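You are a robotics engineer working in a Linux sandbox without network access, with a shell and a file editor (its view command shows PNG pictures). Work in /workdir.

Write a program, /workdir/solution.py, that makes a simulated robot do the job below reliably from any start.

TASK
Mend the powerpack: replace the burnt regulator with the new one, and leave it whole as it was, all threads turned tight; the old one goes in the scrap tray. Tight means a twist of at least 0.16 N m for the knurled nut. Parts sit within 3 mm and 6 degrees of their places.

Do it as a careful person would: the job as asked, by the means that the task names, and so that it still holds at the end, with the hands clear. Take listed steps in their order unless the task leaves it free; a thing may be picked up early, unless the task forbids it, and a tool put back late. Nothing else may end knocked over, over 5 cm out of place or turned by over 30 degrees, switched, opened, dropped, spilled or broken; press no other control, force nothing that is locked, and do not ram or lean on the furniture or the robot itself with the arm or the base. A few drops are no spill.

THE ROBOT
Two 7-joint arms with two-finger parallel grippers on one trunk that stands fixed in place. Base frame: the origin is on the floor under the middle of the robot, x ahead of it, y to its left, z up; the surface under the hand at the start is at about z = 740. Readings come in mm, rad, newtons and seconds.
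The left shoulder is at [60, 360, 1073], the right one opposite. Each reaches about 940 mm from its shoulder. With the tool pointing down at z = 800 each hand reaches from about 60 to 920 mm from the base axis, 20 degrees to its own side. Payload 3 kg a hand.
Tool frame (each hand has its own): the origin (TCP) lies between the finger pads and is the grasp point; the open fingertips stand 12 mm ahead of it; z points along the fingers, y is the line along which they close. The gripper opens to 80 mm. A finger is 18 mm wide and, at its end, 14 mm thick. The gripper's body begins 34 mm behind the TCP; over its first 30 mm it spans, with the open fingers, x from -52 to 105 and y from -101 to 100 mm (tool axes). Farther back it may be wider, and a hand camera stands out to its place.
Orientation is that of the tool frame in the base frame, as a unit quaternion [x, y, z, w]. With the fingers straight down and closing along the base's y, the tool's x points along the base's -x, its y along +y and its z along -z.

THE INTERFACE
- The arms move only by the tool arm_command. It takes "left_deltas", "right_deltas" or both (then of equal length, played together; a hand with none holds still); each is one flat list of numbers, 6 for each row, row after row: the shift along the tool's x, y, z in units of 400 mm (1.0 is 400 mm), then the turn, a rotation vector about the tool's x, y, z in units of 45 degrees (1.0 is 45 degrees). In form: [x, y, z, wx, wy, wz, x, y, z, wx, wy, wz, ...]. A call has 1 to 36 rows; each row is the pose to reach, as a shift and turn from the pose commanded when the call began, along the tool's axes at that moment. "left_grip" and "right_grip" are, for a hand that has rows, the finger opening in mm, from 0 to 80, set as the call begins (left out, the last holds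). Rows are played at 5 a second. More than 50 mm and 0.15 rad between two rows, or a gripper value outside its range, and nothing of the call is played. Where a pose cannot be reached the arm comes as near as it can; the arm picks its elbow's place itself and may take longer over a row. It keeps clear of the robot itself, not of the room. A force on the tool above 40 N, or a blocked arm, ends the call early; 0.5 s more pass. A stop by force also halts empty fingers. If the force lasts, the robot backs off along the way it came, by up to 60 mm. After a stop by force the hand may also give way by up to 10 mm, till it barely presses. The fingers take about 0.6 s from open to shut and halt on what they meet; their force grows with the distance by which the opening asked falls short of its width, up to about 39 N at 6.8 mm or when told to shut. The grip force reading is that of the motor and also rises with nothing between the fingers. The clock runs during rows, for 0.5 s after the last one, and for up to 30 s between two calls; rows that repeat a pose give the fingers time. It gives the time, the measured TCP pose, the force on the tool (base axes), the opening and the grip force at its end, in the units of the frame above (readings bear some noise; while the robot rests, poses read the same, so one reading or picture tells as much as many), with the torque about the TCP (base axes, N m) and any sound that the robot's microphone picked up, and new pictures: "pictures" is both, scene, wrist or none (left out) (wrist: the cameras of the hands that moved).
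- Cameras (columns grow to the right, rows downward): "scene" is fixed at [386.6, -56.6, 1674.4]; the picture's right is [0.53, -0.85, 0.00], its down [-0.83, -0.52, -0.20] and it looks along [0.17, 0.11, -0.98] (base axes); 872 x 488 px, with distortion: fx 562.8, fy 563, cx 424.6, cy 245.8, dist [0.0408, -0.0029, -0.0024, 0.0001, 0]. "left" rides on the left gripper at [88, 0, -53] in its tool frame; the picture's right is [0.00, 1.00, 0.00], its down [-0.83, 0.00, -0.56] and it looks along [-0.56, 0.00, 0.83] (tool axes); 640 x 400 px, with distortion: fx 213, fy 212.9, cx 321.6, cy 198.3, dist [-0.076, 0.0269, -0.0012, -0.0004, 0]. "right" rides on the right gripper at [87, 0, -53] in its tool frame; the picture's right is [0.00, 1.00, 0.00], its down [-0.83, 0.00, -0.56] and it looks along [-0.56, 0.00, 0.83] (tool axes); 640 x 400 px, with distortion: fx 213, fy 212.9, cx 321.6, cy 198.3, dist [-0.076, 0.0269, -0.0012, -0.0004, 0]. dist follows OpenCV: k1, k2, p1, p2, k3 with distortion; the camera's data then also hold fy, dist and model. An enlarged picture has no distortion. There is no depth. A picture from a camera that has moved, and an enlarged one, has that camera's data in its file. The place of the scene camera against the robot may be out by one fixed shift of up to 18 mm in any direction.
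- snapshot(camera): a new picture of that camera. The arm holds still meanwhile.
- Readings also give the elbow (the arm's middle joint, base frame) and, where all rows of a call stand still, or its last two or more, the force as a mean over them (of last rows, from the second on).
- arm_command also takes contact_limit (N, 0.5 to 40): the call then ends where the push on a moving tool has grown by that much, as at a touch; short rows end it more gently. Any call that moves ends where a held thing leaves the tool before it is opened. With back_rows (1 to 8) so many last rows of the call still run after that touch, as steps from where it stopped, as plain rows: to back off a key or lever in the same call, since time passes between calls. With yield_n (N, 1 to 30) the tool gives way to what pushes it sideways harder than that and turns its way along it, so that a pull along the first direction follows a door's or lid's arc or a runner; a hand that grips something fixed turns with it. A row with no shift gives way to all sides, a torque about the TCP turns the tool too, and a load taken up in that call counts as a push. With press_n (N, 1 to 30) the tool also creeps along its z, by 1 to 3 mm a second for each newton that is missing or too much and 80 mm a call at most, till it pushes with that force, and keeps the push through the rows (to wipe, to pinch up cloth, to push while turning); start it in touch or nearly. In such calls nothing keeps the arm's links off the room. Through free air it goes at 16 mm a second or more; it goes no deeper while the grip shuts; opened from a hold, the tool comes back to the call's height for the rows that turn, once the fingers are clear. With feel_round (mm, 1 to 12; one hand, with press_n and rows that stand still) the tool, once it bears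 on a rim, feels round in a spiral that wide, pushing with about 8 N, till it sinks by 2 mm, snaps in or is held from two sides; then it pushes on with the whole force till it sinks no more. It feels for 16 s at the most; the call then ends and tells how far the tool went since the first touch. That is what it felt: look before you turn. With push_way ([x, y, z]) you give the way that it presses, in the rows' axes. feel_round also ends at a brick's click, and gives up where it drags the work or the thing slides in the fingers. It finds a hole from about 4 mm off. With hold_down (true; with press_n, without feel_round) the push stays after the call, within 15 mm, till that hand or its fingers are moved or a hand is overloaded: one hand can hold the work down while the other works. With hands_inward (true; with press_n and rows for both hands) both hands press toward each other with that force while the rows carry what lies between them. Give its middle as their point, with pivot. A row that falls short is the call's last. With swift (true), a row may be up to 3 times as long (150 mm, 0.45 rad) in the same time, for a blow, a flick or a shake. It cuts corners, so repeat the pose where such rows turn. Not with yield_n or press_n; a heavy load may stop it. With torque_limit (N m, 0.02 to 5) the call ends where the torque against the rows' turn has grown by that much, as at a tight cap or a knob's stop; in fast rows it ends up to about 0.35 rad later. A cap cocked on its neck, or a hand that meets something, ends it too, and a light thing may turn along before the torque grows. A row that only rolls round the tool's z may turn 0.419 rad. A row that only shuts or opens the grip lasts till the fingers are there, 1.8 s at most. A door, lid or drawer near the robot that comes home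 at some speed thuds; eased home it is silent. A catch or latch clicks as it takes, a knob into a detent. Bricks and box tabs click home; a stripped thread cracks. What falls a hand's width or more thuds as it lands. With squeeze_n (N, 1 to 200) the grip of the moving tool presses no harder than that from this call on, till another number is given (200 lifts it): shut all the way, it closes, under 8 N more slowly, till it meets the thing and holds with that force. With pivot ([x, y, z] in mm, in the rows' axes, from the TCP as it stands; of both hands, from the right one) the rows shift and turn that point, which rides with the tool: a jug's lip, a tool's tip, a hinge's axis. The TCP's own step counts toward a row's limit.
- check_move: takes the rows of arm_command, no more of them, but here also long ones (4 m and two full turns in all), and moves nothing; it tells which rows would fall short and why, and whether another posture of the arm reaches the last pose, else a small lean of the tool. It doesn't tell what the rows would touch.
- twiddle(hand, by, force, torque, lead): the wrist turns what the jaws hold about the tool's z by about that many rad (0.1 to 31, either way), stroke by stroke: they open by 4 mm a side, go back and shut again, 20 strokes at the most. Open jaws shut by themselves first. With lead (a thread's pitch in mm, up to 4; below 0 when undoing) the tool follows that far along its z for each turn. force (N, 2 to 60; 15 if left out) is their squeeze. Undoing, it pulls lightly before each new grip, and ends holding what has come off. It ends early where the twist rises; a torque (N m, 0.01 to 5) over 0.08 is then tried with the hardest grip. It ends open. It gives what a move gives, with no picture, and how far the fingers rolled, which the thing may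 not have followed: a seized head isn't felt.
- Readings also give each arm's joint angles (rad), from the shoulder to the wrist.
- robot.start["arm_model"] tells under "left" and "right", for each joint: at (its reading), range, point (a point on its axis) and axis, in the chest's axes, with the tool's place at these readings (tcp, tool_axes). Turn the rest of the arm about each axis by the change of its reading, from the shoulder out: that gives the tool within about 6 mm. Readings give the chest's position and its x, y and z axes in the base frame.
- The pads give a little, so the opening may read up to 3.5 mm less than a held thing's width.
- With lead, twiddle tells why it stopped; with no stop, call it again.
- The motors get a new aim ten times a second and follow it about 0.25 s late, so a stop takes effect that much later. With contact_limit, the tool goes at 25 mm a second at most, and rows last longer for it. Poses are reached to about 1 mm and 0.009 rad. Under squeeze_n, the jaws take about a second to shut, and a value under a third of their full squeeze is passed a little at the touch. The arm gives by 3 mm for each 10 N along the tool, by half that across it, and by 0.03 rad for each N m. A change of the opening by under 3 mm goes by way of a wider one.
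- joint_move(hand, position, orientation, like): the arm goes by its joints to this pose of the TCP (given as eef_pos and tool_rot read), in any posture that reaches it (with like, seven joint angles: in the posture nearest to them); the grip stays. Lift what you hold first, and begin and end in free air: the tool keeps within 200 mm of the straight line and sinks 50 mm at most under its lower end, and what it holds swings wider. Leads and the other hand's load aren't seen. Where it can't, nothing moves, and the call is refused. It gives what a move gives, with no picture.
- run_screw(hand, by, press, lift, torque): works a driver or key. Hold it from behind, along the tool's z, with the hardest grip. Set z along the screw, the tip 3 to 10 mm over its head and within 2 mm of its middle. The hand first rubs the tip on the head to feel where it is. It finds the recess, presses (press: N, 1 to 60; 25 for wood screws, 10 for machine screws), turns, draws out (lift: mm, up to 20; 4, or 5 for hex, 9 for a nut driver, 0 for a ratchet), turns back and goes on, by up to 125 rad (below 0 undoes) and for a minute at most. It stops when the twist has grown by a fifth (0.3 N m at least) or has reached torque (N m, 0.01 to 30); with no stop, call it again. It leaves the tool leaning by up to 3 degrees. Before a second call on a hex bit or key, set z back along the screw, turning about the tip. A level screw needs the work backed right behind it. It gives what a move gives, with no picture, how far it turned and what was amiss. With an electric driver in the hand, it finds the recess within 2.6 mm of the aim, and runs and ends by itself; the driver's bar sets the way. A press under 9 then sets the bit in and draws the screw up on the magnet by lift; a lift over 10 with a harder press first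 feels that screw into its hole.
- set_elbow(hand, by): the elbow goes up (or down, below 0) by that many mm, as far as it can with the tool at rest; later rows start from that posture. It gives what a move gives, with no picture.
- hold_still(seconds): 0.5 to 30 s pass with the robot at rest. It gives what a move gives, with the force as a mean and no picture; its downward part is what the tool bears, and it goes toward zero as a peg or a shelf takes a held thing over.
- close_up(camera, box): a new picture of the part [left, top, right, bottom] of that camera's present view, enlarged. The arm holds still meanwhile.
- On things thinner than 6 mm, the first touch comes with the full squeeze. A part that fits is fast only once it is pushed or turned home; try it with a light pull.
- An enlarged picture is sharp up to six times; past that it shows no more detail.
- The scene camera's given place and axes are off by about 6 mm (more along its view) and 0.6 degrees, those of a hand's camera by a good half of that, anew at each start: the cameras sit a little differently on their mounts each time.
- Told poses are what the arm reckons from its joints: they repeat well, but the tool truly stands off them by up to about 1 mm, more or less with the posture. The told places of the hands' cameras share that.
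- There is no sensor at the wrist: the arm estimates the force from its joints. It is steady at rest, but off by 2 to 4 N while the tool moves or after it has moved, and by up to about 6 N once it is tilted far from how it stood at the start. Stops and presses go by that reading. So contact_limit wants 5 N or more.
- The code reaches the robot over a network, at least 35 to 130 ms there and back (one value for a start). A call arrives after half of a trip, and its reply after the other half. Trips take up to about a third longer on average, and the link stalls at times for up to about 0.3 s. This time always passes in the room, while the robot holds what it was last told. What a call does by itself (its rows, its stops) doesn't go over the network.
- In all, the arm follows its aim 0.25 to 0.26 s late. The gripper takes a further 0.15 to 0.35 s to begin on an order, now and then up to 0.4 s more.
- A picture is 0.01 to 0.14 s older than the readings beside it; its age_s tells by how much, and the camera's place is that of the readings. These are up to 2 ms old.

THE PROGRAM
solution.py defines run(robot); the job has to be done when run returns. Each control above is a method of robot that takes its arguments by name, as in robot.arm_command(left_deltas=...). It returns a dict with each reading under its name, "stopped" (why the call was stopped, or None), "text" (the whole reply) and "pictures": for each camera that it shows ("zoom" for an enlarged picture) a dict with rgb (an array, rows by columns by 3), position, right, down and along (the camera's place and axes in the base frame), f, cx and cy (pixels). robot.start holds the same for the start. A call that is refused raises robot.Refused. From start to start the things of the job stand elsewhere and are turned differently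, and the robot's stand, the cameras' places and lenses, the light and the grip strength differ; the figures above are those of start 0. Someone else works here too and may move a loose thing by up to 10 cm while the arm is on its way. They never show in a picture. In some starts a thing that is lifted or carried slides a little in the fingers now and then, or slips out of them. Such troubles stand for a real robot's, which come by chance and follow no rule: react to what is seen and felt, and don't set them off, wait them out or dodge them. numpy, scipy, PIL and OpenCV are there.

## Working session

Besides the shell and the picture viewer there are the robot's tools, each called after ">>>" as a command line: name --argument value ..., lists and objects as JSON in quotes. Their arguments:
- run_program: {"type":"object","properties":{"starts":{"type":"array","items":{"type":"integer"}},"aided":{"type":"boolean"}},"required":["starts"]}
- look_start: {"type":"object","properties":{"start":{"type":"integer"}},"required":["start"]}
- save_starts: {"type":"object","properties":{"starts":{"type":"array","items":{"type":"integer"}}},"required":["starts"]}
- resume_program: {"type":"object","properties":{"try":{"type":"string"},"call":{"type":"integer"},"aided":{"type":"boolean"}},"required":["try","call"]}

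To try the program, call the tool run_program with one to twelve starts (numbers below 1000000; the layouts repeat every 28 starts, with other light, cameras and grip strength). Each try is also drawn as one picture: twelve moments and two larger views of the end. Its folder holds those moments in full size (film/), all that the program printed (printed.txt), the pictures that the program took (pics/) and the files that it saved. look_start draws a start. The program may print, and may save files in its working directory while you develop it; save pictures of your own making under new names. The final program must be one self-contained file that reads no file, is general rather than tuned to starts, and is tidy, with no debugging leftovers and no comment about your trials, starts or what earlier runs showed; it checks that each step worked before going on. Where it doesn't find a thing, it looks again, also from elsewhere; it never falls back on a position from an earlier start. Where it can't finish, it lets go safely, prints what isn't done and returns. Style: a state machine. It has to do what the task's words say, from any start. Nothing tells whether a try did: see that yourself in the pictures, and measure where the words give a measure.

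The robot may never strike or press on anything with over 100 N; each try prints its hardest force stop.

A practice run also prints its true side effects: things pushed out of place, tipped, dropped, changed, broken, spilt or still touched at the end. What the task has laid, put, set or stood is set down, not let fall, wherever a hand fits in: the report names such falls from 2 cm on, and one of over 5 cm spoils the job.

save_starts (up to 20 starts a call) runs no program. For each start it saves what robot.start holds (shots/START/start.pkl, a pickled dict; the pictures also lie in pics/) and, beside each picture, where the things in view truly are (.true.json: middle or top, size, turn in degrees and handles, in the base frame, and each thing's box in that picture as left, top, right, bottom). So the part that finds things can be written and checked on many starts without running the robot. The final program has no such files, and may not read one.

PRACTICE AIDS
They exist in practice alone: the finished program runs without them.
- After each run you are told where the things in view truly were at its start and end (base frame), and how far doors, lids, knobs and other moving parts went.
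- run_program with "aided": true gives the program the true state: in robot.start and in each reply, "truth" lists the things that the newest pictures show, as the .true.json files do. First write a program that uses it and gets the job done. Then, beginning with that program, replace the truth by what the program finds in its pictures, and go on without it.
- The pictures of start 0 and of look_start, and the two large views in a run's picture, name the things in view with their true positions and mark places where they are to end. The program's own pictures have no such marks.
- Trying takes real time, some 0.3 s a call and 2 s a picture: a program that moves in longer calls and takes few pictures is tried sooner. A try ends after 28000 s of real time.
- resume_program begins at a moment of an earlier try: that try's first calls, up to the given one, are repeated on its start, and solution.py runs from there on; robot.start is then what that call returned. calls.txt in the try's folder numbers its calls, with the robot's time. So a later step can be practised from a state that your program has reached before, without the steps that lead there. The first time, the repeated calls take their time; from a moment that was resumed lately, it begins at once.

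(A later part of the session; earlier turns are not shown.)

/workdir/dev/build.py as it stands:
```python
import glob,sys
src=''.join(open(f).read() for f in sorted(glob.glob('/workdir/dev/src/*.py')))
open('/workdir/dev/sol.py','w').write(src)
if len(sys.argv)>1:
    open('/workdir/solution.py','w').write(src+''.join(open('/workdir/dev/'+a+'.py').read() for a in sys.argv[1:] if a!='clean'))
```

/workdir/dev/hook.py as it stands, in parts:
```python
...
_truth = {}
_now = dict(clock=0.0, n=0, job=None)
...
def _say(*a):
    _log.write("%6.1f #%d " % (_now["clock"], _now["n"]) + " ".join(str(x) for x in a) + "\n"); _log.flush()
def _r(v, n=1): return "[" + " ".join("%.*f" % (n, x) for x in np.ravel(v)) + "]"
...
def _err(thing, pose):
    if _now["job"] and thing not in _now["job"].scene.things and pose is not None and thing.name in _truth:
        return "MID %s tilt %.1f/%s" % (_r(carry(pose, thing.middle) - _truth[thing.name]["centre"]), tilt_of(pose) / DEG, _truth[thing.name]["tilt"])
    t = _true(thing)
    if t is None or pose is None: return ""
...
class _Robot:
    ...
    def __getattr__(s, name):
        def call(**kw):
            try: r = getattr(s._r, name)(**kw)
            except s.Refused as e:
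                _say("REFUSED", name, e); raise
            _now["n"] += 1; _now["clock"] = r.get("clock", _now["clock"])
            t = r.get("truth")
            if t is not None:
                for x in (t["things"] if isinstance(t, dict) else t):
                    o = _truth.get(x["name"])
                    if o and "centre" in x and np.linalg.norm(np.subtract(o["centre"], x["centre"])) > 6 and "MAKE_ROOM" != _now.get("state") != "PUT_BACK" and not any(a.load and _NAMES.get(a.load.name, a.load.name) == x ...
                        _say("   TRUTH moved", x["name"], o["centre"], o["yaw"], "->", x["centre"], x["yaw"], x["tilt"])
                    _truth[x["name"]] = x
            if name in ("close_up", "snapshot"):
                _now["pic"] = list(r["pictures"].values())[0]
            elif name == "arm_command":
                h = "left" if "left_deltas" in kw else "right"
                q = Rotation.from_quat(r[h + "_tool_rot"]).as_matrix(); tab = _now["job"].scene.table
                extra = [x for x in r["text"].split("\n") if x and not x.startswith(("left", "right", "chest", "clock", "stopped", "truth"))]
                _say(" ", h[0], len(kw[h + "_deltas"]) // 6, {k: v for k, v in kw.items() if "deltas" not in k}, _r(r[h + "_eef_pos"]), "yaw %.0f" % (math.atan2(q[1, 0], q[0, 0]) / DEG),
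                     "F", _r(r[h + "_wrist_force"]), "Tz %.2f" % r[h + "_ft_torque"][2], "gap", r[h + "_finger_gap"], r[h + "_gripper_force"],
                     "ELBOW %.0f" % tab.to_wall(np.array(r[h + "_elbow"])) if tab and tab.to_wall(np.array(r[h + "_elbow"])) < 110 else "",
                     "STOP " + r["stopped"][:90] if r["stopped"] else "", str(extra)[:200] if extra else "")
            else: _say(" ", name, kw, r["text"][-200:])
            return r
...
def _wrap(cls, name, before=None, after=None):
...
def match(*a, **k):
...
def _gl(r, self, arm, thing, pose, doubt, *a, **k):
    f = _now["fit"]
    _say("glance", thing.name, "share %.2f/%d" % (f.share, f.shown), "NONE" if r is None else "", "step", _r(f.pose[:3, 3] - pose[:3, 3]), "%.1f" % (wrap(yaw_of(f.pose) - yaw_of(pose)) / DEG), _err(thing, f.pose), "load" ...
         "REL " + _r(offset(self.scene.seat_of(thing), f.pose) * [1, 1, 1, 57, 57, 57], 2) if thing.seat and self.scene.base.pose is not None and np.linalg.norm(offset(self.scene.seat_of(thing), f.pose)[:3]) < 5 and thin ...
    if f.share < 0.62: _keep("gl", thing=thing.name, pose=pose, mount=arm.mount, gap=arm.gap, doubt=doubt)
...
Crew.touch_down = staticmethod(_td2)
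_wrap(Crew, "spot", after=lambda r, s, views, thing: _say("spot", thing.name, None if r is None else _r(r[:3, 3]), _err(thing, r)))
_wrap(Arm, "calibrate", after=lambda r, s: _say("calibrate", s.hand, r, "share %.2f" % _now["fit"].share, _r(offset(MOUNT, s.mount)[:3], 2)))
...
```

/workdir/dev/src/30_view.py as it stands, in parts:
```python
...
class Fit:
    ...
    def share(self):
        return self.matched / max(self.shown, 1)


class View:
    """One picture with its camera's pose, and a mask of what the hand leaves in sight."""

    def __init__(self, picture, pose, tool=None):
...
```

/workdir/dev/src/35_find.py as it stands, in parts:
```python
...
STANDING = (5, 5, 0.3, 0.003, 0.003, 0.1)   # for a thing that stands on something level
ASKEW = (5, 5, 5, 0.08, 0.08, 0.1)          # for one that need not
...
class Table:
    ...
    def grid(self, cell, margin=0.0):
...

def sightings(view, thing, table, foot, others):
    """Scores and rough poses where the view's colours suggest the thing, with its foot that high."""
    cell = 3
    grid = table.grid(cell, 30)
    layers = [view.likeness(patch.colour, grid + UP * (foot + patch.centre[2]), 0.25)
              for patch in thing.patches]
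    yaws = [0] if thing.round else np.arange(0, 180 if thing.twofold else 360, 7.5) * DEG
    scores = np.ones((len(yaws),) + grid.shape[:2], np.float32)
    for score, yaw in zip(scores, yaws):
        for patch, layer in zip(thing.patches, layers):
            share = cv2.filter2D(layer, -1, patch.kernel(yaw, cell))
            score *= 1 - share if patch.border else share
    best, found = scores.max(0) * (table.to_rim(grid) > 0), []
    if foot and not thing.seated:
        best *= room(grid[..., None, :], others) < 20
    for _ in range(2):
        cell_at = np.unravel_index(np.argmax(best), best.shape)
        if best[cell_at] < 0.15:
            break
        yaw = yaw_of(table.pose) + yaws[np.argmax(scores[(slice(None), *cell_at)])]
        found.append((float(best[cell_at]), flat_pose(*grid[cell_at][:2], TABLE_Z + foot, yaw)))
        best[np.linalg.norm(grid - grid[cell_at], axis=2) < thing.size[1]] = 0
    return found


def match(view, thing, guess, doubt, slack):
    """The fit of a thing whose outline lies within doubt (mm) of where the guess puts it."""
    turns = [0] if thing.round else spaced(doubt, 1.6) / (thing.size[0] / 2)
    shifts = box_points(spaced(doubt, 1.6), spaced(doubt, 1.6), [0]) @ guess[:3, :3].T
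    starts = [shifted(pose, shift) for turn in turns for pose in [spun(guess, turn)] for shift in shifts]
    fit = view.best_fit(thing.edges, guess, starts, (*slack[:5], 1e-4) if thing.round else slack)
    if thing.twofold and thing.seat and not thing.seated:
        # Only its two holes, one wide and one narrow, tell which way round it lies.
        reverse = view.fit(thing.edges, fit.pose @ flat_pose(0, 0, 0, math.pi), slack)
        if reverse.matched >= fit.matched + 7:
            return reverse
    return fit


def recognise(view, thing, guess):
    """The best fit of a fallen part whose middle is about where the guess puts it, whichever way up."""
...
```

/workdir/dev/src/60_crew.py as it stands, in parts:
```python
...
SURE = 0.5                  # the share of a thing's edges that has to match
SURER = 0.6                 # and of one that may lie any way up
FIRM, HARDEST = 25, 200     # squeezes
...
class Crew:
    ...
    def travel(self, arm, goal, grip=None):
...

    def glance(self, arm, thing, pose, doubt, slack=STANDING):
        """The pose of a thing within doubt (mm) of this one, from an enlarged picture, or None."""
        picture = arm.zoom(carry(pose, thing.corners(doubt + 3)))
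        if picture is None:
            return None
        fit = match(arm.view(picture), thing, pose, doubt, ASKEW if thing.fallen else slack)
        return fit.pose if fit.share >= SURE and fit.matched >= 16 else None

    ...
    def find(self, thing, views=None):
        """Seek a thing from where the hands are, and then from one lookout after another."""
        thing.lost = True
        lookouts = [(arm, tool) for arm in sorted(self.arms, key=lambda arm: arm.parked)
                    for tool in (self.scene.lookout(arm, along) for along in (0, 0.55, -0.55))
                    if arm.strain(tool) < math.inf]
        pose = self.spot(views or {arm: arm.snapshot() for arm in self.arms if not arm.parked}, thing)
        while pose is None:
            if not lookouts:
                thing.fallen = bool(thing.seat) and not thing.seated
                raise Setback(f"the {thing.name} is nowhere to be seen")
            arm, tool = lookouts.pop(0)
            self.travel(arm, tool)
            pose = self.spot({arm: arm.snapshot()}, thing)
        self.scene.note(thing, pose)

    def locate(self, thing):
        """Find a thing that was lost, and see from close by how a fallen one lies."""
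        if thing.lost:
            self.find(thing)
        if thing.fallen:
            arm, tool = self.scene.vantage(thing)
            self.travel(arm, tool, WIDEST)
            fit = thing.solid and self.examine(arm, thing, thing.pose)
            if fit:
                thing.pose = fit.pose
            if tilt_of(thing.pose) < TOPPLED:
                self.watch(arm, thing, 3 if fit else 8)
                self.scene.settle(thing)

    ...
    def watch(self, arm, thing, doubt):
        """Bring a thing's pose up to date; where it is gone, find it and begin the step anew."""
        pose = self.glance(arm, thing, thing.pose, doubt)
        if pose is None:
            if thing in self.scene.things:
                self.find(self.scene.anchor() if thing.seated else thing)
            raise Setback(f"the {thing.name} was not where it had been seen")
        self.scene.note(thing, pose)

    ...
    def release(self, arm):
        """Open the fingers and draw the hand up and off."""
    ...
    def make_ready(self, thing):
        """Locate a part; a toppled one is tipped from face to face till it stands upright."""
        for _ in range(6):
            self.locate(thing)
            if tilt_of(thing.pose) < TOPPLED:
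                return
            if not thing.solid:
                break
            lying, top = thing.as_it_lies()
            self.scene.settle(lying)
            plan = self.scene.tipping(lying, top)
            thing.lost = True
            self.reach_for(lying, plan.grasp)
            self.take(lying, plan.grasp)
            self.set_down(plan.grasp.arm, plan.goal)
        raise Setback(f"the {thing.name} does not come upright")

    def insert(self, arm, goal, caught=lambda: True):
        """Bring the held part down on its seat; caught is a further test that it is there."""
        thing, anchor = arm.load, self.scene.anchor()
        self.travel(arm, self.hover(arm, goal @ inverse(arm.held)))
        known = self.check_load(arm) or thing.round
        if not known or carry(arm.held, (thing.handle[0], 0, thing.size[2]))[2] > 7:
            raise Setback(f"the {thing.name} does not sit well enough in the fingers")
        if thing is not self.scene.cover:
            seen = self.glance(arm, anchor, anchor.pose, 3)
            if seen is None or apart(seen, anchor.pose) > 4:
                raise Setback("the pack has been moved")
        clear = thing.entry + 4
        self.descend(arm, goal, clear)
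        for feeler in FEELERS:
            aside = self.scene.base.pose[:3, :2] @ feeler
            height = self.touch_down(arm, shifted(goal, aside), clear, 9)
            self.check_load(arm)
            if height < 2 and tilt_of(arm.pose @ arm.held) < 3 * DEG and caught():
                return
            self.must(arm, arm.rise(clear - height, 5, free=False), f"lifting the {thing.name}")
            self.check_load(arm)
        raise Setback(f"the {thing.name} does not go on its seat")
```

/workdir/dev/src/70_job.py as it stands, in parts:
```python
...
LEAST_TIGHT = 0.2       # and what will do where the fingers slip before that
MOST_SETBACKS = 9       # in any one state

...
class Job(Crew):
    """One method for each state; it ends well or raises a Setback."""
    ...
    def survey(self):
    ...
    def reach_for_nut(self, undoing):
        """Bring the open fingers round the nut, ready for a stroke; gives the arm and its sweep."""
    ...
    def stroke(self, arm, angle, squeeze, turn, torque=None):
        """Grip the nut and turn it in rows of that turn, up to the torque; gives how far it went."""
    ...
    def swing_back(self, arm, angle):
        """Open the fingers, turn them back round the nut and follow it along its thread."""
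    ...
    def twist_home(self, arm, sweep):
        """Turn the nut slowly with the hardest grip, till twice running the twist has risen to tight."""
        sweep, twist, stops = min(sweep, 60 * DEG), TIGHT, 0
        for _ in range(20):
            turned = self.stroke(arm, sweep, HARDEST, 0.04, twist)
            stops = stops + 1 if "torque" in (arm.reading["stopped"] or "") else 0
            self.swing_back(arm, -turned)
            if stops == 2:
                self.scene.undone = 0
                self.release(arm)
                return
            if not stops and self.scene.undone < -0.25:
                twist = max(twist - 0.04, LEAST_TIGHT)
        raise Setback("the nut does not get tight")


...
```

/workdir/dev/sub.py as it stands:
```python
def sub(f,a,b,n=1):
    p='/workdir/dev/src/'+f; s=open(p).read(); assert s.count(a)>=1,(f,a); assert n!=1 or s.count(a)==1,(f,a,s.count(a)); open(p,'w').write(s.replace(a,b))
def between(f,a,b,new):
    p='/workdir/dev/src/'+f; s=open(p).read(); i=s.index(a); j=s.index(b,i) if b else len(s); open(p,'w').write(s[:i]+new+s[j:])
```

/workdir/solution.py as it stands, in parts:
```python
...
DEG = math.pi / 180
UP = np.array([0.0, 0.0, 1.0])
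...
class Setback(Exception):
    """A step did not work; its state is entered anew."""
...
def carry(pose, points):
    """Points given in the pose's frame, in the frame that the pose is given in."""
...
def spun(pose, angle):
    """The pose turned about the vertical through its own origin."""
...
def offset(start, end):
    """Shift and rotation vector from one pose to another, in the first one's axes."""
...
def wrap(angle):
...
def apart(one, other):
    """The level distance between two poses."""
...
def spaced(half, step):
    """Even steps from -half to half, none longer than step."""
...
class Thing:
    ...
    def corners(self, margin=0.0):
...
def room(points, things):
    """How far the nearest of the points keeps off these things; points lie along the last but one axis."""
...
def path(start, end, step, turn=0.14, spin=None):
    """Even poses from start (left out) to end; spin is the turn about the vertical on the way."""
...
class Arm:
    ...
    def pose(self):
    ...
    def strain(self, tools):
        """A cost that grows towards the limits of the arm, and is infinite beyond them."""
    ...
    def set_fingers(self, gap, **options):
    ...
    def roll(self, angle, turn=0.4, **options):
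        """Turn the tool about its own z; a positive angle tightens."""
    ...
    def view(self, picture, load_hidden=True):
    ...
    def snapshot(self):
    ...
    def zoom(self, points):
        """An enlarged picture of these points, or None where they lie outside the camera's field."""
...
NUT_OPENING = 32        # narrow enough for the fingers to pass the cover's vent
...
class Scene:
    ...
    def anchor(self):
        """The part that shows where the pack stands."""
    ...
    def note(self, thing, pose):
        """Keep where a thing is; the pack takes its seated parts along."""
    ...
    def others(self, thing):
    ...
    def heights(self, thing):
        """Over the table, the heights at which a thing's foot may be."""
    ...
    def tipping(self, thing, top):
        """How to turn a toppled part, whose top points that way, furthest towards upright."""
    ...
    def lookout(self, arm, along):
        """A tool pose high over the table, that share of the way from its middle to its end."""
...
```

```bash
cd /workdir; ls runs | tr '\n' ' '; echo; f=$(ls -d runs/021*start1* | head -1); echo $f; ls $f; awk '/TIGHTEN_NUT/,/WITHDRAW/' $f/log.txt | grep -v "^.*glance" | cut -c1-230 | tail -45
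```

```text
003_start1 004_start1 005_start1 006_start1 007_start1 008_start1 009_start1 010_start1 011_start1 012_start1 013_start1 014_start1 015_start11 015_start12 015_start17 015_start2 015_start23 015_start6 016_start11 016_start12 016_start17 016_start19 016_start2 016_start23 016_start26 016_start6 018_start1 018_start9 019_start0 019_start11 019_start13 019_start16 019_start18 019_start20 019_start24 019_start26 019_start27 019_start4 019_start7 019_start8 020_start0 020_start10 020_start11 020_start12 020_start2 020_start20 020_start27 020_start3 020_start4 020_start5 020_start6 020_start8 021_start11 021_start14 021_start15 021_start16 021_start17 021_start19 021_start21 021_start22 021_start23 021_start24 021_start25 021_start7 022_start0 022_start1 022_start10 022_start13 022_start15 022_start2 022_start22 022_start25 022_start3 022_start5 022_start7 022_start9 023_start29 023_start31 023_start37 023_start50 024_start1 025_start3 026_start3 027_start3 028_start2 028_start21 028_start25 028_start9 
runs/021_start11
calls.txt
film
film.png
ld_283.pkl
log.txt
pics
printed.txt
solution.py
 477.1 #362   l 1 {} [646.0 18.2 821.9] yaw 150 F [1.6 -1.2 -0.3] Tz 0.05 gap 31.8 0.2   
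 478.4 #363   l 1 {'squeeze_n': 25, 'left_grip': 0.0} [646.0 18.2 821.8] yaw 150 F [0.3 -2.0 -2.2] Tz 0.01 gap 23.0 23.9   
 481.4 #364   l 10 {'torque_limit': 0.25} [646.0 18.3 821.5] yaw -5 F [-0.2 -0.6 -1.8] Tz 0.10 gap 23.0 24.2   
 482.5 #365   l 1 {'left_grip': 32.0} [646.1 18.2 821.5] yaw -5 F [1.7 -2.7 -0.9] Tz 0.13 gap 32.2 0.1   
 484.5 #366   l 7 {} [646.1 18.4 821.2] yaw 151 F [1.1 -1.4 -0.8] Tz -0.10 gap 32.2 0.1   
 485.2 #367   l 1 {} [646.2 18.4 821.4] yaw 150 F [1.5 -1.2 -0.4] Tz -0.07 gap 32.2 0.1   
 486.6 #368   l 1 {'squeeze_n': 25, 'left_grip': 0.0} [646.2 18.4 821.4] yaw 150 F [1.9 -1.5 -0.3] Tz -0.08 gap 23.4 23.3   
 489.9 #369   l 10 {'torque_limit': 0.25} [646.2 18.4 821.0] yaw -5 F [1.3 -1.6 -0.9] Tz 0.00 gap 23.4 22.3   
 491.1 #370   l 1 {'left_grip': 32.0} [646.3 18.4 821.0] yaw -5 F [0.2 0.2 -0.5] Tz -0.01 gap 32.3 0.2   
 493.0 #371   l 7 {} [647.1 18.9 821.5] yaw 151 F [1.6 -0.2 0.2] Tz 0.05 gap 32.3 0.1   
 493.8 #372   l 1 {} [646.6 18.3 821.2] yaw 150 F [1.1 -1.5 -1.3] Tz 0.05 gap 32.3 0.0   
 495.6 #373   l 1 {'squeeze_n': 25, 'left_grip': 0.0} [646.5 18.1 820.2] yaw 150 F [1.4 -2.1 -1.3] Tz 0.09 gap 23.4 24.6   
 499.3 #374   l 10 {'torque_limit': 0.25} [645.5 18.5 819.7] yaw -5 F [1.9 -3.1 -3.9] Tz 0.09 gap 23.4 24.4   
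 501.2 #375   l 1 {'left_grip': 32.0} [646.0 18.2 820.6] yaw -5 F [1.6 -1.0 -1.0] Tz 0.17 gap 32.3 0.0   
 503.2 #376   l 7 {} [645.5 18.0 820.3] yaw 151 F [1.3 -2.1 0.0] Tz 0.07 gap 32.3 0.0   
 503.9 #377   l 1 {} [645.7 18.1 820.5] yaw 150 F [2.2 -1.9 -0.9] Tz 0.03 gap 32.3 0.1   
 505.3 #378   l 1 {'squeeze_n': 25, 'left_grip': 0.0} [645.9 18.4 820.4] yaw 150 F [0.2 -2.9 -0.3] Tz 0.07 gap 23.2 24.2   
 508.2 #379   l 10 {'torque_limit': 0.25} [646.2 18.3 820.1] yaw -5 F [0.8 -0.5 0.0] Tz 0.11 gap 23.2 24.0   
 509.7 #380   l 1 {'left_grip': 32.0} [646.2 18.3 820.1] yaw -5 F [1.1 -0.8 0.1] Tz 0.05 gap 32.2 0.1   
 511.8 #381   l 7 {} [646.3 17.8 820.1] yaw 150 F [2.0 -1.4 -1.4] Tz 0.09 gap 32.2 0.0   
 512.5 #382   l 1 {} [646.4 18.0 820.0] yaw 150 F [1.3 -0.3 -0.8] Tz 0.12 gap 32.2 0.1   
 513.8 #383   l 1 {'squeeze_n': 25, 'left_grip': 0.0} [646.5 18.2 820.1] yaw 150 F [1.5 0.2 -1.3] Tz 0.10 gap 22.9 24.4   
 516.4 #384   l 10 {'torque_limit': 0.25} [645.8 18.2 819.7] yaw -5 F [0.1 0.4 -1.6] Tz 0.10 gap 22.9 24.0   
 517.5 #385   l 1 {'left_grip': 32.0} [645.8 18.2 819.8] yaw -5 F [1.8 -2.0 -0.4] Tz 0.13 gap 31.8 0.1   
 519.5 #386   l 7 {} [646.6 17.8 820.0] yaw 151 F [1.5 -0.5 -0.3] Tz 0.08 gap 31.8 0.1   
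 520.2 #387   l 1 {} [645.2 18.2 818.8] yaw 150 F [1.1 0.8 0.1] Tz 0.14 gap 31.8 0.1   
 521.6 #388   l 1 {'squeeze_n': 25, 'left_grip': 0.0} [645.4 18.5 819.0] yaw 150 F [0.4 -0.9 -0.4] Tz 0.12 gap 22.9 24.1   
 524.0 #389   l 9 {'torque_limit': 0.25} [646.6 18.4 818.8] yaw -1 F [3.2 -2.7 -0.2] Tz 0.07 gap 22.9 24.3   
 525.6 #390   l 1 {'left_grip': 32.0} [646.6 18.3 818.9] yaw -1 F [0.9 -1.3 -2.3] Tz 0.04 gap 31.8 0.0   
 527.6 #391   l 7 {} [645.9 18.6 819.7] yaw 151 F [0.3 -1.0 -0.3] Tz 0.12 gap 31.8 0.0   
 528.3 #392   l 1 {} [646.0 18.6 819.8] yaw 150 F [1.2 -0.8 0.4] Tz 0.15 gap 31.8 0.1   
 529.5 #393   l 1 {'squeeze_n': 200, 'left_grip': 0.0} [645.9 18.4 819.3] yaw 150 F [1.2 -2.7 -0.2] Tz 0.09 gap 22.7 30.9   
 533.1 #394   l 27 {'torque_limit': 0.3} [646.0 18.2 819.3] yaw 127 F [0.1 0.2 0.5] Tz 0.14 gap 22.7 30.8  STOP stopped in row 12 (left hand): the torque grew by the amount asked; the commanded pose is  
 534.3 #395   l 1 {'left_grip': 32.0} [646.0 18.2 819.4] yaw 127 F [0.0 -0.6 -0.7] Tz 0.14 gap 31.8 0.0   
 535.2 #396   l 2 {} [646.3 18.6 818.5] yaw 151 F [1.4 -1.0 -0.4] Tz 0.03 gap 31.8 0.0   
 536.0 #397   l 1 {} [646.1 18.4 819.6] yaw 151 F [1.0 -2.8 -0.9] Tz 0.04 gap 31.8 0.0   
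 537.1 #398   l 1 {'squeeze_n': 200, 'left_grip': 0.0} [645.9 18.0 819.7] yaw 151 F [-0.3 -0.2 -1.1] Tz 0.02 gap 23.0 30.9   
 538.8 #399   l 27 {'torque_limit': 0.3} [645.9 18.0 819.7] yaw 145 F [1.5 -0.9 -1.0] Tz 0.11 gap 23.0 30.5  STOP stopped in row 4 (left hand): the torque grew by the amount asked; the commanded pose is n 
 539.9 #400   l 1 {'left_grip': 32.0} [645.9 17.9 819.7] yaw 145 F [0.1 -0.2 -0.7] Tz 0.05 gap 32.0 0.0   
 540.7 #401   l 1 {} [645.9 18.3 819.4] yaw 151 F [1.8 -1.9 -1.4] Tz -0.03 gap 32.0 0.0   
 541.4 #402   l 1 {} [646.0 18.3 819.4] yaw 151 F [1.0 -3.0 -1.6] Tz 0.00 gap 32.0 0.0   
 542.9 #403   l 3 {'contact_limit': 10} [645.9 17.8 841.2] yaw 151 F [0.9 -1.6 -2.2] Tz -0.13 gap 32.0 0.0   
 544.0 #404   l 2 {} [645.8 17.8 889.4] yaw 151 F [0.9 -1.1 -1.0] Tz -0.03 gap 32.0 0.0   
 544.0 #404 ===== PUT_BACK turns 0.00 real 835
 544.0 #404 ===== WITHDRAW turns 0.00 real 835
```

```bash
cd /workdir; cat dev/torque.py; cat dev/sum.py; cat dev/tips.py
```

```text
def run(robot):
    global _log
    _log = open("log.txt", "w"); _now["t0"] = _time.time()
    job = Job(_Robot(robot)); job.survey(); scene = job.scene; nut = scene.nut
    arm, sweep = job.reach_for_nut(True); h = arm.hand
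    def yaw():
        arm.zoom(carry(nut.pose, nut.corners(10))); return _truth["knurled nut"]["yaw"]
    y0 = yaw(); T = lambda: arm.reading[h + "_ft_torque"][2]
    def step(deg, **o):
        arm.set_fingers(0, squeeze_n=200); g = arm.reading[h + "_gripper_force"]; b = arm.aim
        arm.roll(deg * DEG, 0.04, free=False, **o); t = T(); s = arm.reading["stopped"]; c = "crack" in arm.reading["text"]; turned = offset(b, arm.aim)[5] / DEG
        arm.set_fingers(NUT_OPENING)
        return "%s%.0f:%.2f%s" % ("" if not o else "S%.0f/" % turned if s else "n/", wrap((y0 - yaw()) * DEG) / DEG, t - T(), " CRACK" if c else ""), g
    out = [step(-8) for _ in range(8)]; print("grip", out[0][1], "undo", *[o[0] for o in out])
    print("tighten", *[step(8)[0] for _ in range(8)]); arm.roll(-48 * DEG)
    print("more   ", *[step(12)[0] for _ in range(4)]); 
    print("undo   ", *[step(-8)[0] for _ in range(8)])
    out = []
    for _ in range(3):
        b = arm.aim; out.append(step(60, torque_limit=0.3)[0]); arm.roll(-offset(b, arm.aim)[5])
    print("limit  ", *out)
    job.release(arm)
import sys,glob,re
for d in sys.argv[1:]:
    try: L=open(d+'/log.txt').read().split('\n')
    except FileNotFoundError: print(d,'no log'); continue
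    print('###',d.split('/')[-1],L[-2][:60]); st=''; el=999; sh={}
    for l in L:
        if '=====' in l: st=l.split()[3]
        m=re.search(r'ELBOW (-?\d+)',l)
        if m: el=min(el,int(m.group(1)))
        show=False
        if any(k in l for k in('SETBACK','TRUTH','REFUSED','Traceback','Error')): show=True
        if 'roomier [' in l or 'RELAY' in l or ('calibrate' in l and 'True share 1.00' not in l and 'True share 0.9' not in l): show=True
        if 'STOP' in l and "'contact_limit': 6" not in l and 'torque grew' not in l: show=True
        m=re.search(r'lower (.*) height (-?[\d.]+)',l)
        if m and abs(float(m.group(2)))>1.2 and not(m.group(1)=='knurled nut' and 5.3<float(m.group(2))<6.9): show=True
        m=re.search(r'(glance|load) .* share ([\d.]+)/(\d+)',l)
        if m and (float(m.group(2))<0.65 or int(m.group(3))<25): show=True
        m=re.search(r'(glance|load) .*ERR \[(\S+) (\S+) (\S+)\] yaw (\S+) tilt (\S+)/',l)
        if m and float(m.group(6))<1.5 and (max(abs(float(m.group(2))),abs(float(m.group(3))))>1.8 or abs(float(m.group(4)))>2.2 or abs(float(m.group(5)))>1.5): show=True
        m=re.search(r'load .* step \[(\S+) (\S+) (\S+)\] \[\S+ (\S+)',l)
        if m and 'glance' not in l and (abs(float(m.group(3)))>6 or abs(float(m.group(4)))>6): show=True
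        if show: print('  ',st[:10],re.sub(r"'(left|right)_grip'","g",' '.join(l.split()[1:])).replace("'contact_limit'","cl").replace('stopped in row','row')[:210])
    if el<999: print('   elbow',el)


import random as _random
def _topple(job, part, times):
    scene = job.scene
    for k in range(times):
        job.locate(part)
        lying, top = part.as_it_lies(); scene.settle(lying)
        plan = scene.tipping(lying, -top)
        part.lost = part.fallen = True
        job.reach_for(lying, plan.grasp); job.take(lying, plan.grasp); job.set_down(plan.grasp.arm, plan.goal)
        plan.grasp.arm.snapshot(); _say("TOPPLED", _truth[part.name]); print("TOPPLED", part.name, _truth[part.name]["tilt"])

def _after(name, parts):
    f = getattr(Job, name); done = []
    def g(self):
        f(self)
        if not done and _now.get("state") == name.upper():
            done.append(1)
            for part in parts(self.scene):
                try: _topple(self, part, 2)
                except Setback as e: print("TOPPLE FAILED", e); self.let_go()
    setattr(Job, name, g)
_after("undo_nut", lambda s: [s.nut])
_after("lift_sink", lambda s: [s.sink, s.new])
```

```bash
cd /workdir; cat > dev/tight_stat.py <<'E'
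import sys,re
for d in sys.argv[1:]:
    try: L=open(d+'/log.txt').read().split('\n')
    except FileNotFoundError: continue
    on=False; out=[]; prev=None; total=0; grip=0
    for l in L:
        if '=====' in l:
            on='TIGHTEN' in l
            if on: total=float(re.search(r'turns (\S+)',l).group(1))*360
        m=re.search(r'^\s*\S+ #\d+\s+[lr] \d+ (\{.*\}).* yaw (-?\d+) .* gap \S+ (\S+)',l)
        if m:
            y=int(m.group(2))
            if on and 'torque_limit' in m.group(1):
                t=(prev-y)%360
                if t>300: t-=360
                total-=t
                lim=re.search(r"limit': ([\d.]+)",m.group(1)).group(1)[:4]
                hard=float(m.group(3))>27.5 or lim!='0.25'
                if hard: grip=float(m.group(3))
                if hard or 'STOP' in l: out.append('%s%s%d%s(%d)'%('' if hard else 'f','' if lim in('0.3','0.25') else lim+':',t,'S' if 'STOP' in l else '',-total))
            prev=y
    print(d[5:],grip,' '.join(out))
E
python3 dev/tight_stat.py runs/019* runs/020* runs/021* runs/023*
```

```text
019_start0 0 
019_start11 0 
019_start13 34.4 0.15:155(-1850) 0.15:155(-1695) 0.15:156(-1539) 0.15:156(-1383) 0.15:155(-1228) 0.15:155(-1073) 0.15:155(-918) 0.15:155(-763) 0.15:156(-607) 0.15:155(-452) 0.15:155(-297) 0.15:155(-142) 0.15:155(12) 0.15:33S(45) 6S(51)
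019_start16 42.7 0.15:155(-1850) 0.15:156(-1694) 0.15:154S(-1540) 60(-1480) 0.15:155(-1325) 0.15:40S(-1285) 59(-1226) 0.15:154(-1072) 0.15:155(-917) 0.15:156(-761) 0.15:130S(-631) 60(-571) 0.15:155(-416) 0.15:155(-261) 0.15:125S(-136) 60(-76) 0.15:95S(18) 3S(21)
019_start18 38.0 0.15:106(-1949) 0.15:105(-1844) 0.15:105(-1739) 0.15:105(-1634) 0.15:105(-1529) 0.15:105(-1424) 0.15:105(-1319) 0.15:104(-1215) 0.15:105(-1110) 0.15:106(-1004) 0.15:106(-898) 0.15:106(-792) 0.15:105(-687) 0.15:105(-582) 0.15:105(-477) 0.15:104(-373) 0.15:105(-268) 0.15:105(-163) 0.15:104(-59) 0.15:83S(23) 7S(30)
019_start20 0 
019_start24 39.0 0.15:123S(-1907) 59(-1848) 0.15:125(-1723) 0.15:125(-1598) 0.15:125(-1473) 0.15:125(-1348) 0.15:124(-1224) 0.15:125(-1099) 0.15:70S(-1029) 60(-969) 0.15:125(-844) 0.15:125(-719) 0.15:125(-594) 0.15:125(-469) 0.15:125(-344) 0.15:125(-219) 0.15:125(-94) 0.15:115S(20) 7S(27)
019_start26 37.0 0.15:22S(-1983) 60(-1923) 0.15:155(-1768) 0.15:156(-1612) 0.15:155(-1457) 0.15:155(-1302) 0.15:155(-1147) 0.15:155(-992) 0.15:155(-837) 0.15:155(-682) 0.15:146S(-536) 60(-476) 0.15:154S(-322) 60(-262) 0.15:155(-107) 0.15:146S(38) 15S(53)
019_start27 44.1 0.15:65S(-1940) 60(-1880) 0.15:28S(-1852) 61(-1791) 0.15:155(-1636) 0.15:97S(-1539) 60(-1479) 0.15:155(-1324) 0.15:156(-1168) 0.15:155(-1013) 0.15:156(-857) 0.15:85S(-772) 60(-712) 0.15:93S(-619) 60(-559) 0.15:156(-403) 0.15:31S(-372) 60(-312) 0.15:120S(-192) 60(-132) 0.15:148S(15) 26S(41)
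019_start4 0 
019_start7 42.7 0.15:23S(-1982) 61(-1921) 0.15:156(-1765) 0.15:156(-1609) 0.15:155(-1454) 0.15:46S(-1408) 61(-1347) 0.15:52S(-1295) 60(-1235) 0.15:156(-1079) 0.15:155(-924) 0.15:155(-769) 0.15:156(-613) 0.15:156(-457) 0.15:155(-302) 0.15:155(-147) 0.15:58S(-89) 60(-29) 0.15:25S(-4) 40S(35)
019_start8 43.0 0.15:155(-1850) 0.15:155(-1695) 0.15:155(-1540) 0.15:155(-1385) 0.15:155(-1230) 0.15:155(-1075) 0.15:155(-920) 0.15:155(-765) 0.15:155(-610) 0.15:155(-455) 0.15:156(-299) 0.15:155(-144) 0.15:155(10) 0.15:16S(26) 26S(52)
020_start0 39.3 16S(24) 4S(28)
020_start10 31.2 60(71) 25S(96) 1S(97)
020_start11 31.1 f139S(-1556) f71S(-1174) 19S(26) 30S(56)
020_start12 35.7 32S(37) 4S(41)
020_start2 36.8 31S(41) 4S(45)
020_start20 28.4 10S(15) 1S(16)
020_start27 44.2 f120S(-1262) f138S(-194) 18S(24) 5S(29)
020_start3 34.9 31S(35) 2S(37)
020_start4 40.1 19S(31) 7S(38)
020_start5 41.7 30S(35) 5S(40)
020_start6 36.1 f44S(-409) 26S(33) 7S(40)
020_start8 43.0 23S(39) 17S(56)
021_start11 30.5 23S(26) 6S(32)
021_start14 0 
021_start15 34.0 f143S(-1552) f82S(-1160) f155S(-540) f87S(-297) 37S(41) 8S(49)
021_start16 42.0 21S(32) 2S(34)
021_start17 38.4 46S(52) 25S(77)
021_start19 43.5 38S(47) 10S(57)
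021_start21 34.2 59S(63) 28S(91)
021_start22 36.5 34S(39) 3S(42)
021_start23 34.1 49S(60) 1S(61)
021_start24 38.8 29S(34) 1S(35)
021_start25 37.8 22S(32) 40S(72)
021_start7 42.6 f152S(-1543) 17S(22) 17S(39)
023_start29 0 
023_start31 0 
023_start37 36.7 29S(44) 2S(46)
023_start50 0 
```

```bash
cd /workdir/dev; cat > /tmp/e1.py <<'E'
import sys; sys.path.insert(0,'/workdir/dev')
from sub import *
sub('30_view.py','''        return self.matched / max(self.shown, 1)
''','''        return self.matched / max(self.shown, 1)

    @property
    def convincing(self):
        return self.share >= 0.75 and self.merit >= 12
''')
sub('35_find.py','''    if foot and not thing.seated:
        best *= room(grid[..., None, :], others) < 20
    for _ in range(2):
''','''    if thing.seat and not thing.seated:
        # A loose part lies inside nothing, and off the table only where something bears it.
        best *= room(grid[..., None, :] + UP * foot + thing.middle, others) > -8
        best *= not foot or room(grid[..., None, :], others) < 20
    for _ in range(3):
''')
between('60_crew.py','    def glance(','    def locate(','''    def glance(self, arm, thing, pose, doubt):
        """The fit of a thing within doubt (mm) of this pose, from an enlarged picture, or None."""
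        picture = arm.zoom(carry(pose, thing.corners(doubt + 3)))
        fit = picture and match(arm.view(picture), thing, pose, doubt)
        return fit if fit and fit.share >= SURE and fit.matched >= 16 else None

    def examine(self, arm, thing, pose):
        """The fit of a fallen part near this pose, whichever way up it lies, or None."""
        picture = arm.zoom(carry(pose, thing.corners(14)))
        fit = picture and recognise(arm.view(picture), thing, pose)
        return fit if fit and fit.share >= SURER and fit.matched >= 16 else None

    def spot(self, views, thing):
        """Fits of a thing in the arms' present views, up to the first one that convinces."""
        scene, fits = self.scene, []
        found = [(score, guess, arm) for arm, view in views.items() for foot in scene.heights(thing)
                 for score, guess in sightings(view, thing, scene.table, foot, scene.others(thing))]
        for _, guess, arm in sorted(found, key=lambda sighting: -sighting[0])[:7]:
            if thing.twofold and thing.pose is not None and guess[:3, 0] @ thing.pose[:3, 0] < 0:
                guess = spun(guess, math.pi)
            tumbled = thing.fallen and thing.solid
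            fit = self.examine(arm, thing, guess) if tumbled else self.glance(arm, thing, guess, 8)
            if fit:
                fits.append(fit)
                if fit.convincing:
                    break
        return fits

    def find(self, thing, views=None):
        """Seek a thing from where the hands are, and then from one lookout after another."""
        thing.lost = True
        lookouts = [(arm, tool) for arm in sorted(self.arms, key=lambda arm: arm.parked)
                    for tool in (self.scene.lookout(arm, along) for along in (0, 0.55, -0.55))
                    if arm.strain(tool) < math.inf]
        fits = self.spot(views or {arm: arm.snapshot() for arm in self.arms if not arm.parked}, thing)
        for arm, tool in lookouts:
            if any(fit.convincing or not thing.fallen for fit in fits):
                break
            self.travel(arm, tool)
            fits += self.spot({arm: arm.snapshot()}, thing)
        if not fits:
            thing.fallen = bool(thing.seat) and not thing.seated
            raise Setback(f"the {thing.name} is nowhere to be seen")
        self.scene.note(thing, max(fits, key=lambda fit: (fit.convincing, fit.merit)).pose)

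''')
sub('60_crew.py','''        pose = self.glance(arm, thing, thing.pose, doubt)
        if pose is None:
''','''        fit = self.glance(arm, thing, thing.pose, doubt)
        if fit is None:
''')
sub('60_crew.py','''        self.scene.note(thing, pose)

    def check_load''','''        self.scene.note(thing, fit.pose)

    def check_load''')
sub('60_crew.py','apart(seen, anchor.pose)','apart(seen.pose, anchor.pose)')
sub('60_crew.py','''            plan = self.scene.tipping(lying, top)
            thing.lost = True
''','''            thing.lost = True
            plan = self.scene.tipping(lying, top)
''')
sub('35_find.py','def match(view, thing, guess, doubt, slack):','def match(view, thing, guess, doubt):')
sub('35_find.py','''    turns = [0] if thing.round else spaced(doubt, 1.6) / (thing.size[0] / 2)
''','''    slack = ASKEW if thing.fallen else STANDING
    turns = [0] if thing.round else spaced(doubt, 1.6) / (thing.size[0] / 2)
''')
sub('70_job.py','''            if stops == 2:
                self.scene.undone = 0
''','''            if stops == 2:
                self.swing_back(arm, -self.stroke(arm, LAST_NIP, HARDEST, 0.04, twist + 0.15))
                self.scene.undone = 0
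''')
sub('70_job.py','''MOST_SETBACKS = 9 ''','''LAST_NIP = 15 * DEG     # a further turn, which makes up for the doubt in the twist's reading
MOST_SETBACKS = 9 ''')
E
python3 /tmp/e1.py
python3 - <<'E'
p='/workdir/dev/hook.py'; s=open(p).read()
s=s.replace('''_wrap(Crew, "spot", after=lambda r, s, views, thing: _say("spot", thing.name, None if r is None else _r(r[:3, 3]), _err(thing, r)))''',
'''_wrap(Crew, "spot", after=lambda r, s, views, thing: _say("spot", thing.name, *["%.2f/%.0f%s" % (f.share, f.merit, _r(f.pose[:3, 3], 0)) for f in r], _err(thing, r[-1].pose) if r else "NOTHING"))''')
s=s.replace('''"gap", r[h + "_finger_gap"], r[h + "_gripper_force"],''','''"gap", r[h + "_finger_gap"], r[h + "_gripper_force"], "J" + _r(r[h + "_joint angles"]), "E" + _r(r[h + "_elbow"], 0),''')
s=s.replace('''"share %.2f/%d" % (f.share, f.shown), "NONE" if r is None else "", "step"''','''"share %.2f/%d" % (f.share, f.shown), "NONE" if r is None else "", "m%.0f" % f.merit, "step"''')
open(p,'w').write(s)
E
grep -n "joint" /workdir/start0/* -r | head -3; python3 - <<'E'
import pickle
s=pickle.load(open('/workdir/shots/900/start.pkl','rb')); print([k for k in s])
E
cat > torque.py <<'E'


def run(robot):
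    global _log
    _log = open("log.txt", "w"); _now["t0"] = _time.time()
    job = Job(_Robot(robot)); job.survey(); scene = job.scene; nut = scene.nut
    arm, sweep = job.reach_for_nut(True); h = arm.hand
    def yaw():
        arm.zoom(carry(nut.pose, nut.corners(30))); return _truth["knurled nut"]["yaw"], _truth["powerpack cover"]["yaw"]
    y0 = yaw(); T = lambda: arm.reading[h + "_ft_torque"][2]
    def step(deg, **o):
        arm.set_fingers(0, squeeze_n=200); g = arm.reading[h + "_gripper_force"]; b = arm.aim
        arm.roll(deg * DEG, 0.04, free=False, **o); t = T(); s = arm.reading["stopped"]; c = "crack" in arm.reading["text"]; turned = offset(b, arm.aim)[5] / DEG
        arm.set_fingers(NUT_OPENING); y = yaw()
        if deg > 0: arm.roll(-turned * DEG)
        return "%s%.0f,%.1f:%.2f%s" % ("" if not o else "S%.0f/" % turned if s else "n/", wrap((y0[0] - y[0]) * DEG) / DEG, wrap((y0[1] - y[1]) * DEG) / DEG, t - T(), " CRACK" if c else ""), g
    out = [step(-70)]; print("grip", out[0][1], "undo", *[o[0] for o in out])
    for k in range(2):
        print("limit  ", *[step(60, torque_limit=0.3)[0] for _ in range(3)], "nip", *[step(15, torque_limit=0.45)[0] for _ in range(2)], "free", step(30)[0])
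        if not k:
            arm.roll(70 * DEG); print("undo", step(-70)[0])
    job.release(arm)
E
cd /workdir; python3 dev/build.py hook torque; python3 -c "import ast;ast.parse(open('solution.py').read())"
```

```text
['stopped', 'text', 'clock', 'left_eef_pos', 'left_tool_rot', 'left_wrist_force', 'left_ft_torque', 'left_finger_gap', 'left_gripper_force', 'left_joint angles', 'left_elbow', 'right_eef_pos', 'right_tool_rot', 'right_wrist_force', 'right_ft_torque', 'right_finger_gap', 'right_gripper_force', 'right_joint angles', 'right_elbow', 'chest position', 'chest axes', 'pictures', 'arm_model']
```

>>> run_program --starts '[19,7,10]' --aided true

```text
start 19: the program ran to its end; ended at 125 s after 86 calls; force stops 0; side effects: none; picture: runs/029_start19/film.png
truly, at the start (base frame, mm): powerpack base middle [704.0, -3.0, 776.0], turned -103.0 degrees; new regulator middle [676.0, -197.0, 748.0], turned -64.0 degrees; powerpack cover middle [704.0, -3.0, 785.0], turned -103.0 degrees; knurled nut middle [707.0, 11.0, 812.0], turned -103.0 degrees; scrap top [824.0, 159.0, 744.0], turned -135.0 degrees; scrap tray middle [824.0, 159.0, 752.0], turned -135.0 degrees
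truly, at the end (base frame, mm): powerpack base middle [702.0, -2.0, 776.0], turned -106.0 degrees; new regulator middle [676.0, -197.0, 748.0], turned -64.0 degrees; powerpack cover middle [702.0, -2.0, 785.0], turned -106.0 degrees; knurled nut middle [706.0, 11.0, 812.0], turned -154.0 degrees; scrap top [824.0, 159.0, 744.0], turned -135.0 degrees; scrap tray middle [824.0, 159.0, 752.0], turned -135.0 degrees
grip 44.2 undo -71,0.0:-0.11
limit   n/-10,0.0:0.15 S41/32,1.0:-0.11 S8/36,1.0:0.01 nip n/40,1.0:0.20 n/41,1.0:0.62 free 51,4.0:0.42
undo 1,3.0:0.23
limit   S42/39,3.0:-0.07 S14/41,3.0:-0.06 S19/43,3.0:-0.17 nip n/44,3.0:0.27 n/45,3.0:0.17 free 51,3.0:0.63

start 7: the program ran to its end; ended at 114 s after 87 calls; force stops 0; side effects: none; picture: runs/029_start7/film.png
truly, at the start (base frame, mm): powerpack base middle [571.0, 15.0, 776.0], turned -122.0 degrees; new regulator middle [654.0, -96.0, 748.0], turned 14.0 degrees; powerpack cover middle [571.0, 15.0, 785.0], turned -122.0 degrees; knurled nut middle [578.0, 27.0, 812.0], turned -122.0 degrees; scrap top [753.0, 230.0, 744.0], turned -135.0 degrees; scrap tray middle [753.0, 230.0, 752.0], turned -135.0 degrees
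truly, at the end (base frame, mm): powerpack base middle [571.0, 15.0, 776.0], turned -122.0 degrees; new regulator middle [654.0, -96.0, 748.0], turned 14.0 degrees; powerpack cover middle [571.0, 15.0, 785.0], turned -122.0 degrees; knurled nut middle [578.0, 27.0, 812.0], turned -159.0 degrees; scrap top [753.0, 230.0, 744.0], turned -135.0 degrees; scrap tray middle [753.0, 230.0, 752.0], turned -135.0 degrees
grip 43.1 undo -72,0.0:-0.04
limit   n/-13,0.0:0.05 S35/20,0.0:-0.10 S8/22,0.0:-0.02 nip S14/27,0.0:-0.18 n/27,0.0:0.28 free 39,0.0:0.49
undo -14,0.0:0.04
limit   S18/3,0.0:-0.06 S21/23,0.0:-0.06 S16/27,0.0:0.14 nip S6/27,0.0:-0.12 S11/27,0.0:-0.23 free 37,0.0:0.45

start 10: the program ran to its end; ended at 123 s after 87 calls; force stops 0; side effects: none; picture: runs/029_start10/film.png
truly, at the start (base frame, mm): powerpack base middle [666.0, -50.0, 776.0], turned -78.0 degrees; new regulator middle [586.0, -196.0, 748.0], turned 132.0 degrees; powerpack cover middle [666.0, -49.0, 785.0], turned -78.0 degrees; knurled nut middle [663.0, -36.0, 812.0], turned -78.0 degrees; scrap top [824.0, 159.0, 744.0], turned -135.0 degrees; scrap tray middle [824.0, 159.0, 752.0], turned -135.0 degrees
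truly, at the end (base frame, mm): powerpack base middle [665.0, -49.0, 776.0], turned -78.0 degrees; new regulator middle [586.0, -196.0, 748.0], turned 132.0 degrees; powerpack cover middle [665.0, -49.0, 785.0], turned -78.0 degrees; knurled nut middle [662.0, -35.0, 812.0], turned -114.0 degrees; scrap top [824.0, 159.0, 744.0], turned -135.0 degrees; scrap tray middle [824.0, 159.0, 752.0], turned -135.0 degrees
grip 31.3 undo -71,0.0:0.03
limit   n/-10,0.0:0.10 S32/22,0.0:-0.05 S2/24,0.0:-0.14 nip n/29,0.0:0.14 n/34,0.0:0.34 free 36,0.0:0.10
undo -25,0.0:-0.01
limit   S46/20,0.0:0.08 S22/25,0.0:-0.07 S6/29,0.0:0.02 nip S7/34,0.0:-0.07 S6/35,0.0:0.06 free 36,0.0:0.03
```

```bash
cd /workdir/dev; cat > /tmp/e2.py <<'E'
import sys; sys.path.insert(0,'/workdir/dev')
from sub import *
sub('70_job.py','till twice running the twist has risen to tight','till three times running the twist rises to tight')
sub('70_job.py','if stops == 2:','if stops == 3:')
E
python3 /tmp/e2.py; cd /workdir; python3 dev/build.py hook; (timeout 500 python3 dev/ex_test.py 'runs/023*/ex_*.pkl' 2>&1 | tail -40)
```

```text
023_start29/ex_155 knurle ray 123 err 166 tilt 113/90 share 0.69/45 merit 5 0.6s FALSE
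023_start29/ex_159 knurle ray 160 err 197 tilt 125/90 share 0.62/56 merit -0 0.6s FALSE
023_start29/ex_168 knurle ray 3 err 5 tilt 88/90 share 0.63/46 merit 6 0.6s [ 0.28  0.15 -0.54]
023_start29/ex_266 heat s ray 150 err 279 tilt 162/0 share 0.62/52 merit 10 1.2s FALSE
023_start29/ex_268 heat s ray 117 err 230 tilt 160/0 share 0.58/52 merit 9 1.1s FALSE
023_start31/ex_204 heat s ray 2 err 2 tilt 90/90 share 1.00/38 merit 23 1.2s [0.26 0.13 0.25]
023_start31/ex_229 heat s ray 300 err 301 tilt 85/90 share 0.63/38 merit 2 1.2s FALSE
023_start31/ex_233 heat s ray 10 err 30 tilt 159/90 share 0.31/90 merit -9 1.2s [0.27 0.13 0.04]
023_start31/ex_319 heat s ray 300 err 295 tilt 153/90 share 0.72/43 merit 9 1.1s FALSE
023_start37/ex_131 knurle ray 176 err 241 tilt 147/90 share 0.65/34 merit 3 0.5s FALSE
023_start37/ex_133 knurle ray 174 err 234 tilt 33/90 share 0.60/43 merit 0 0.5s FALSE
023_start37/ex_278 heat s ray 266 err 272 tilt 89/0 share 0.87/38 merit 18 1.5s FALSE
023_start37/ex_279 heat s ray 266 err 272 tilt 90/0 share 0.84/38 merit 16 1.4s FALSE
023_start37/ex_280 heat s ray 285 err 285 tilt 90/0 share 0.67/42 merit 9 1.3s FALSE
023_start37/ex_394 knurle ray 167 err 229 tilt 68/0 share 0.57/46 merit 0 0.6s FALSE
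023_start37/ex_396 knurle ray 171 err 193 tilt 5/0 share 0.57/30 merit -2 0.6s FALSE
023_start37/ex_398 knurle ray 92 err 100 tilt 4/0 share 0.67/18 merit 0 0.5s FALSE
023_start50/ex_101 knurle ray 150 err 291 tilt 150/0 share 0.89/18 merit 5 0.5s FALSE
023_start50/ex_134 knurle ray 1 err 6 tilt 84/90 share 0.74/43 merit 12 0.6s [ 0.27  0.14 -0.47]
130 pictures
```

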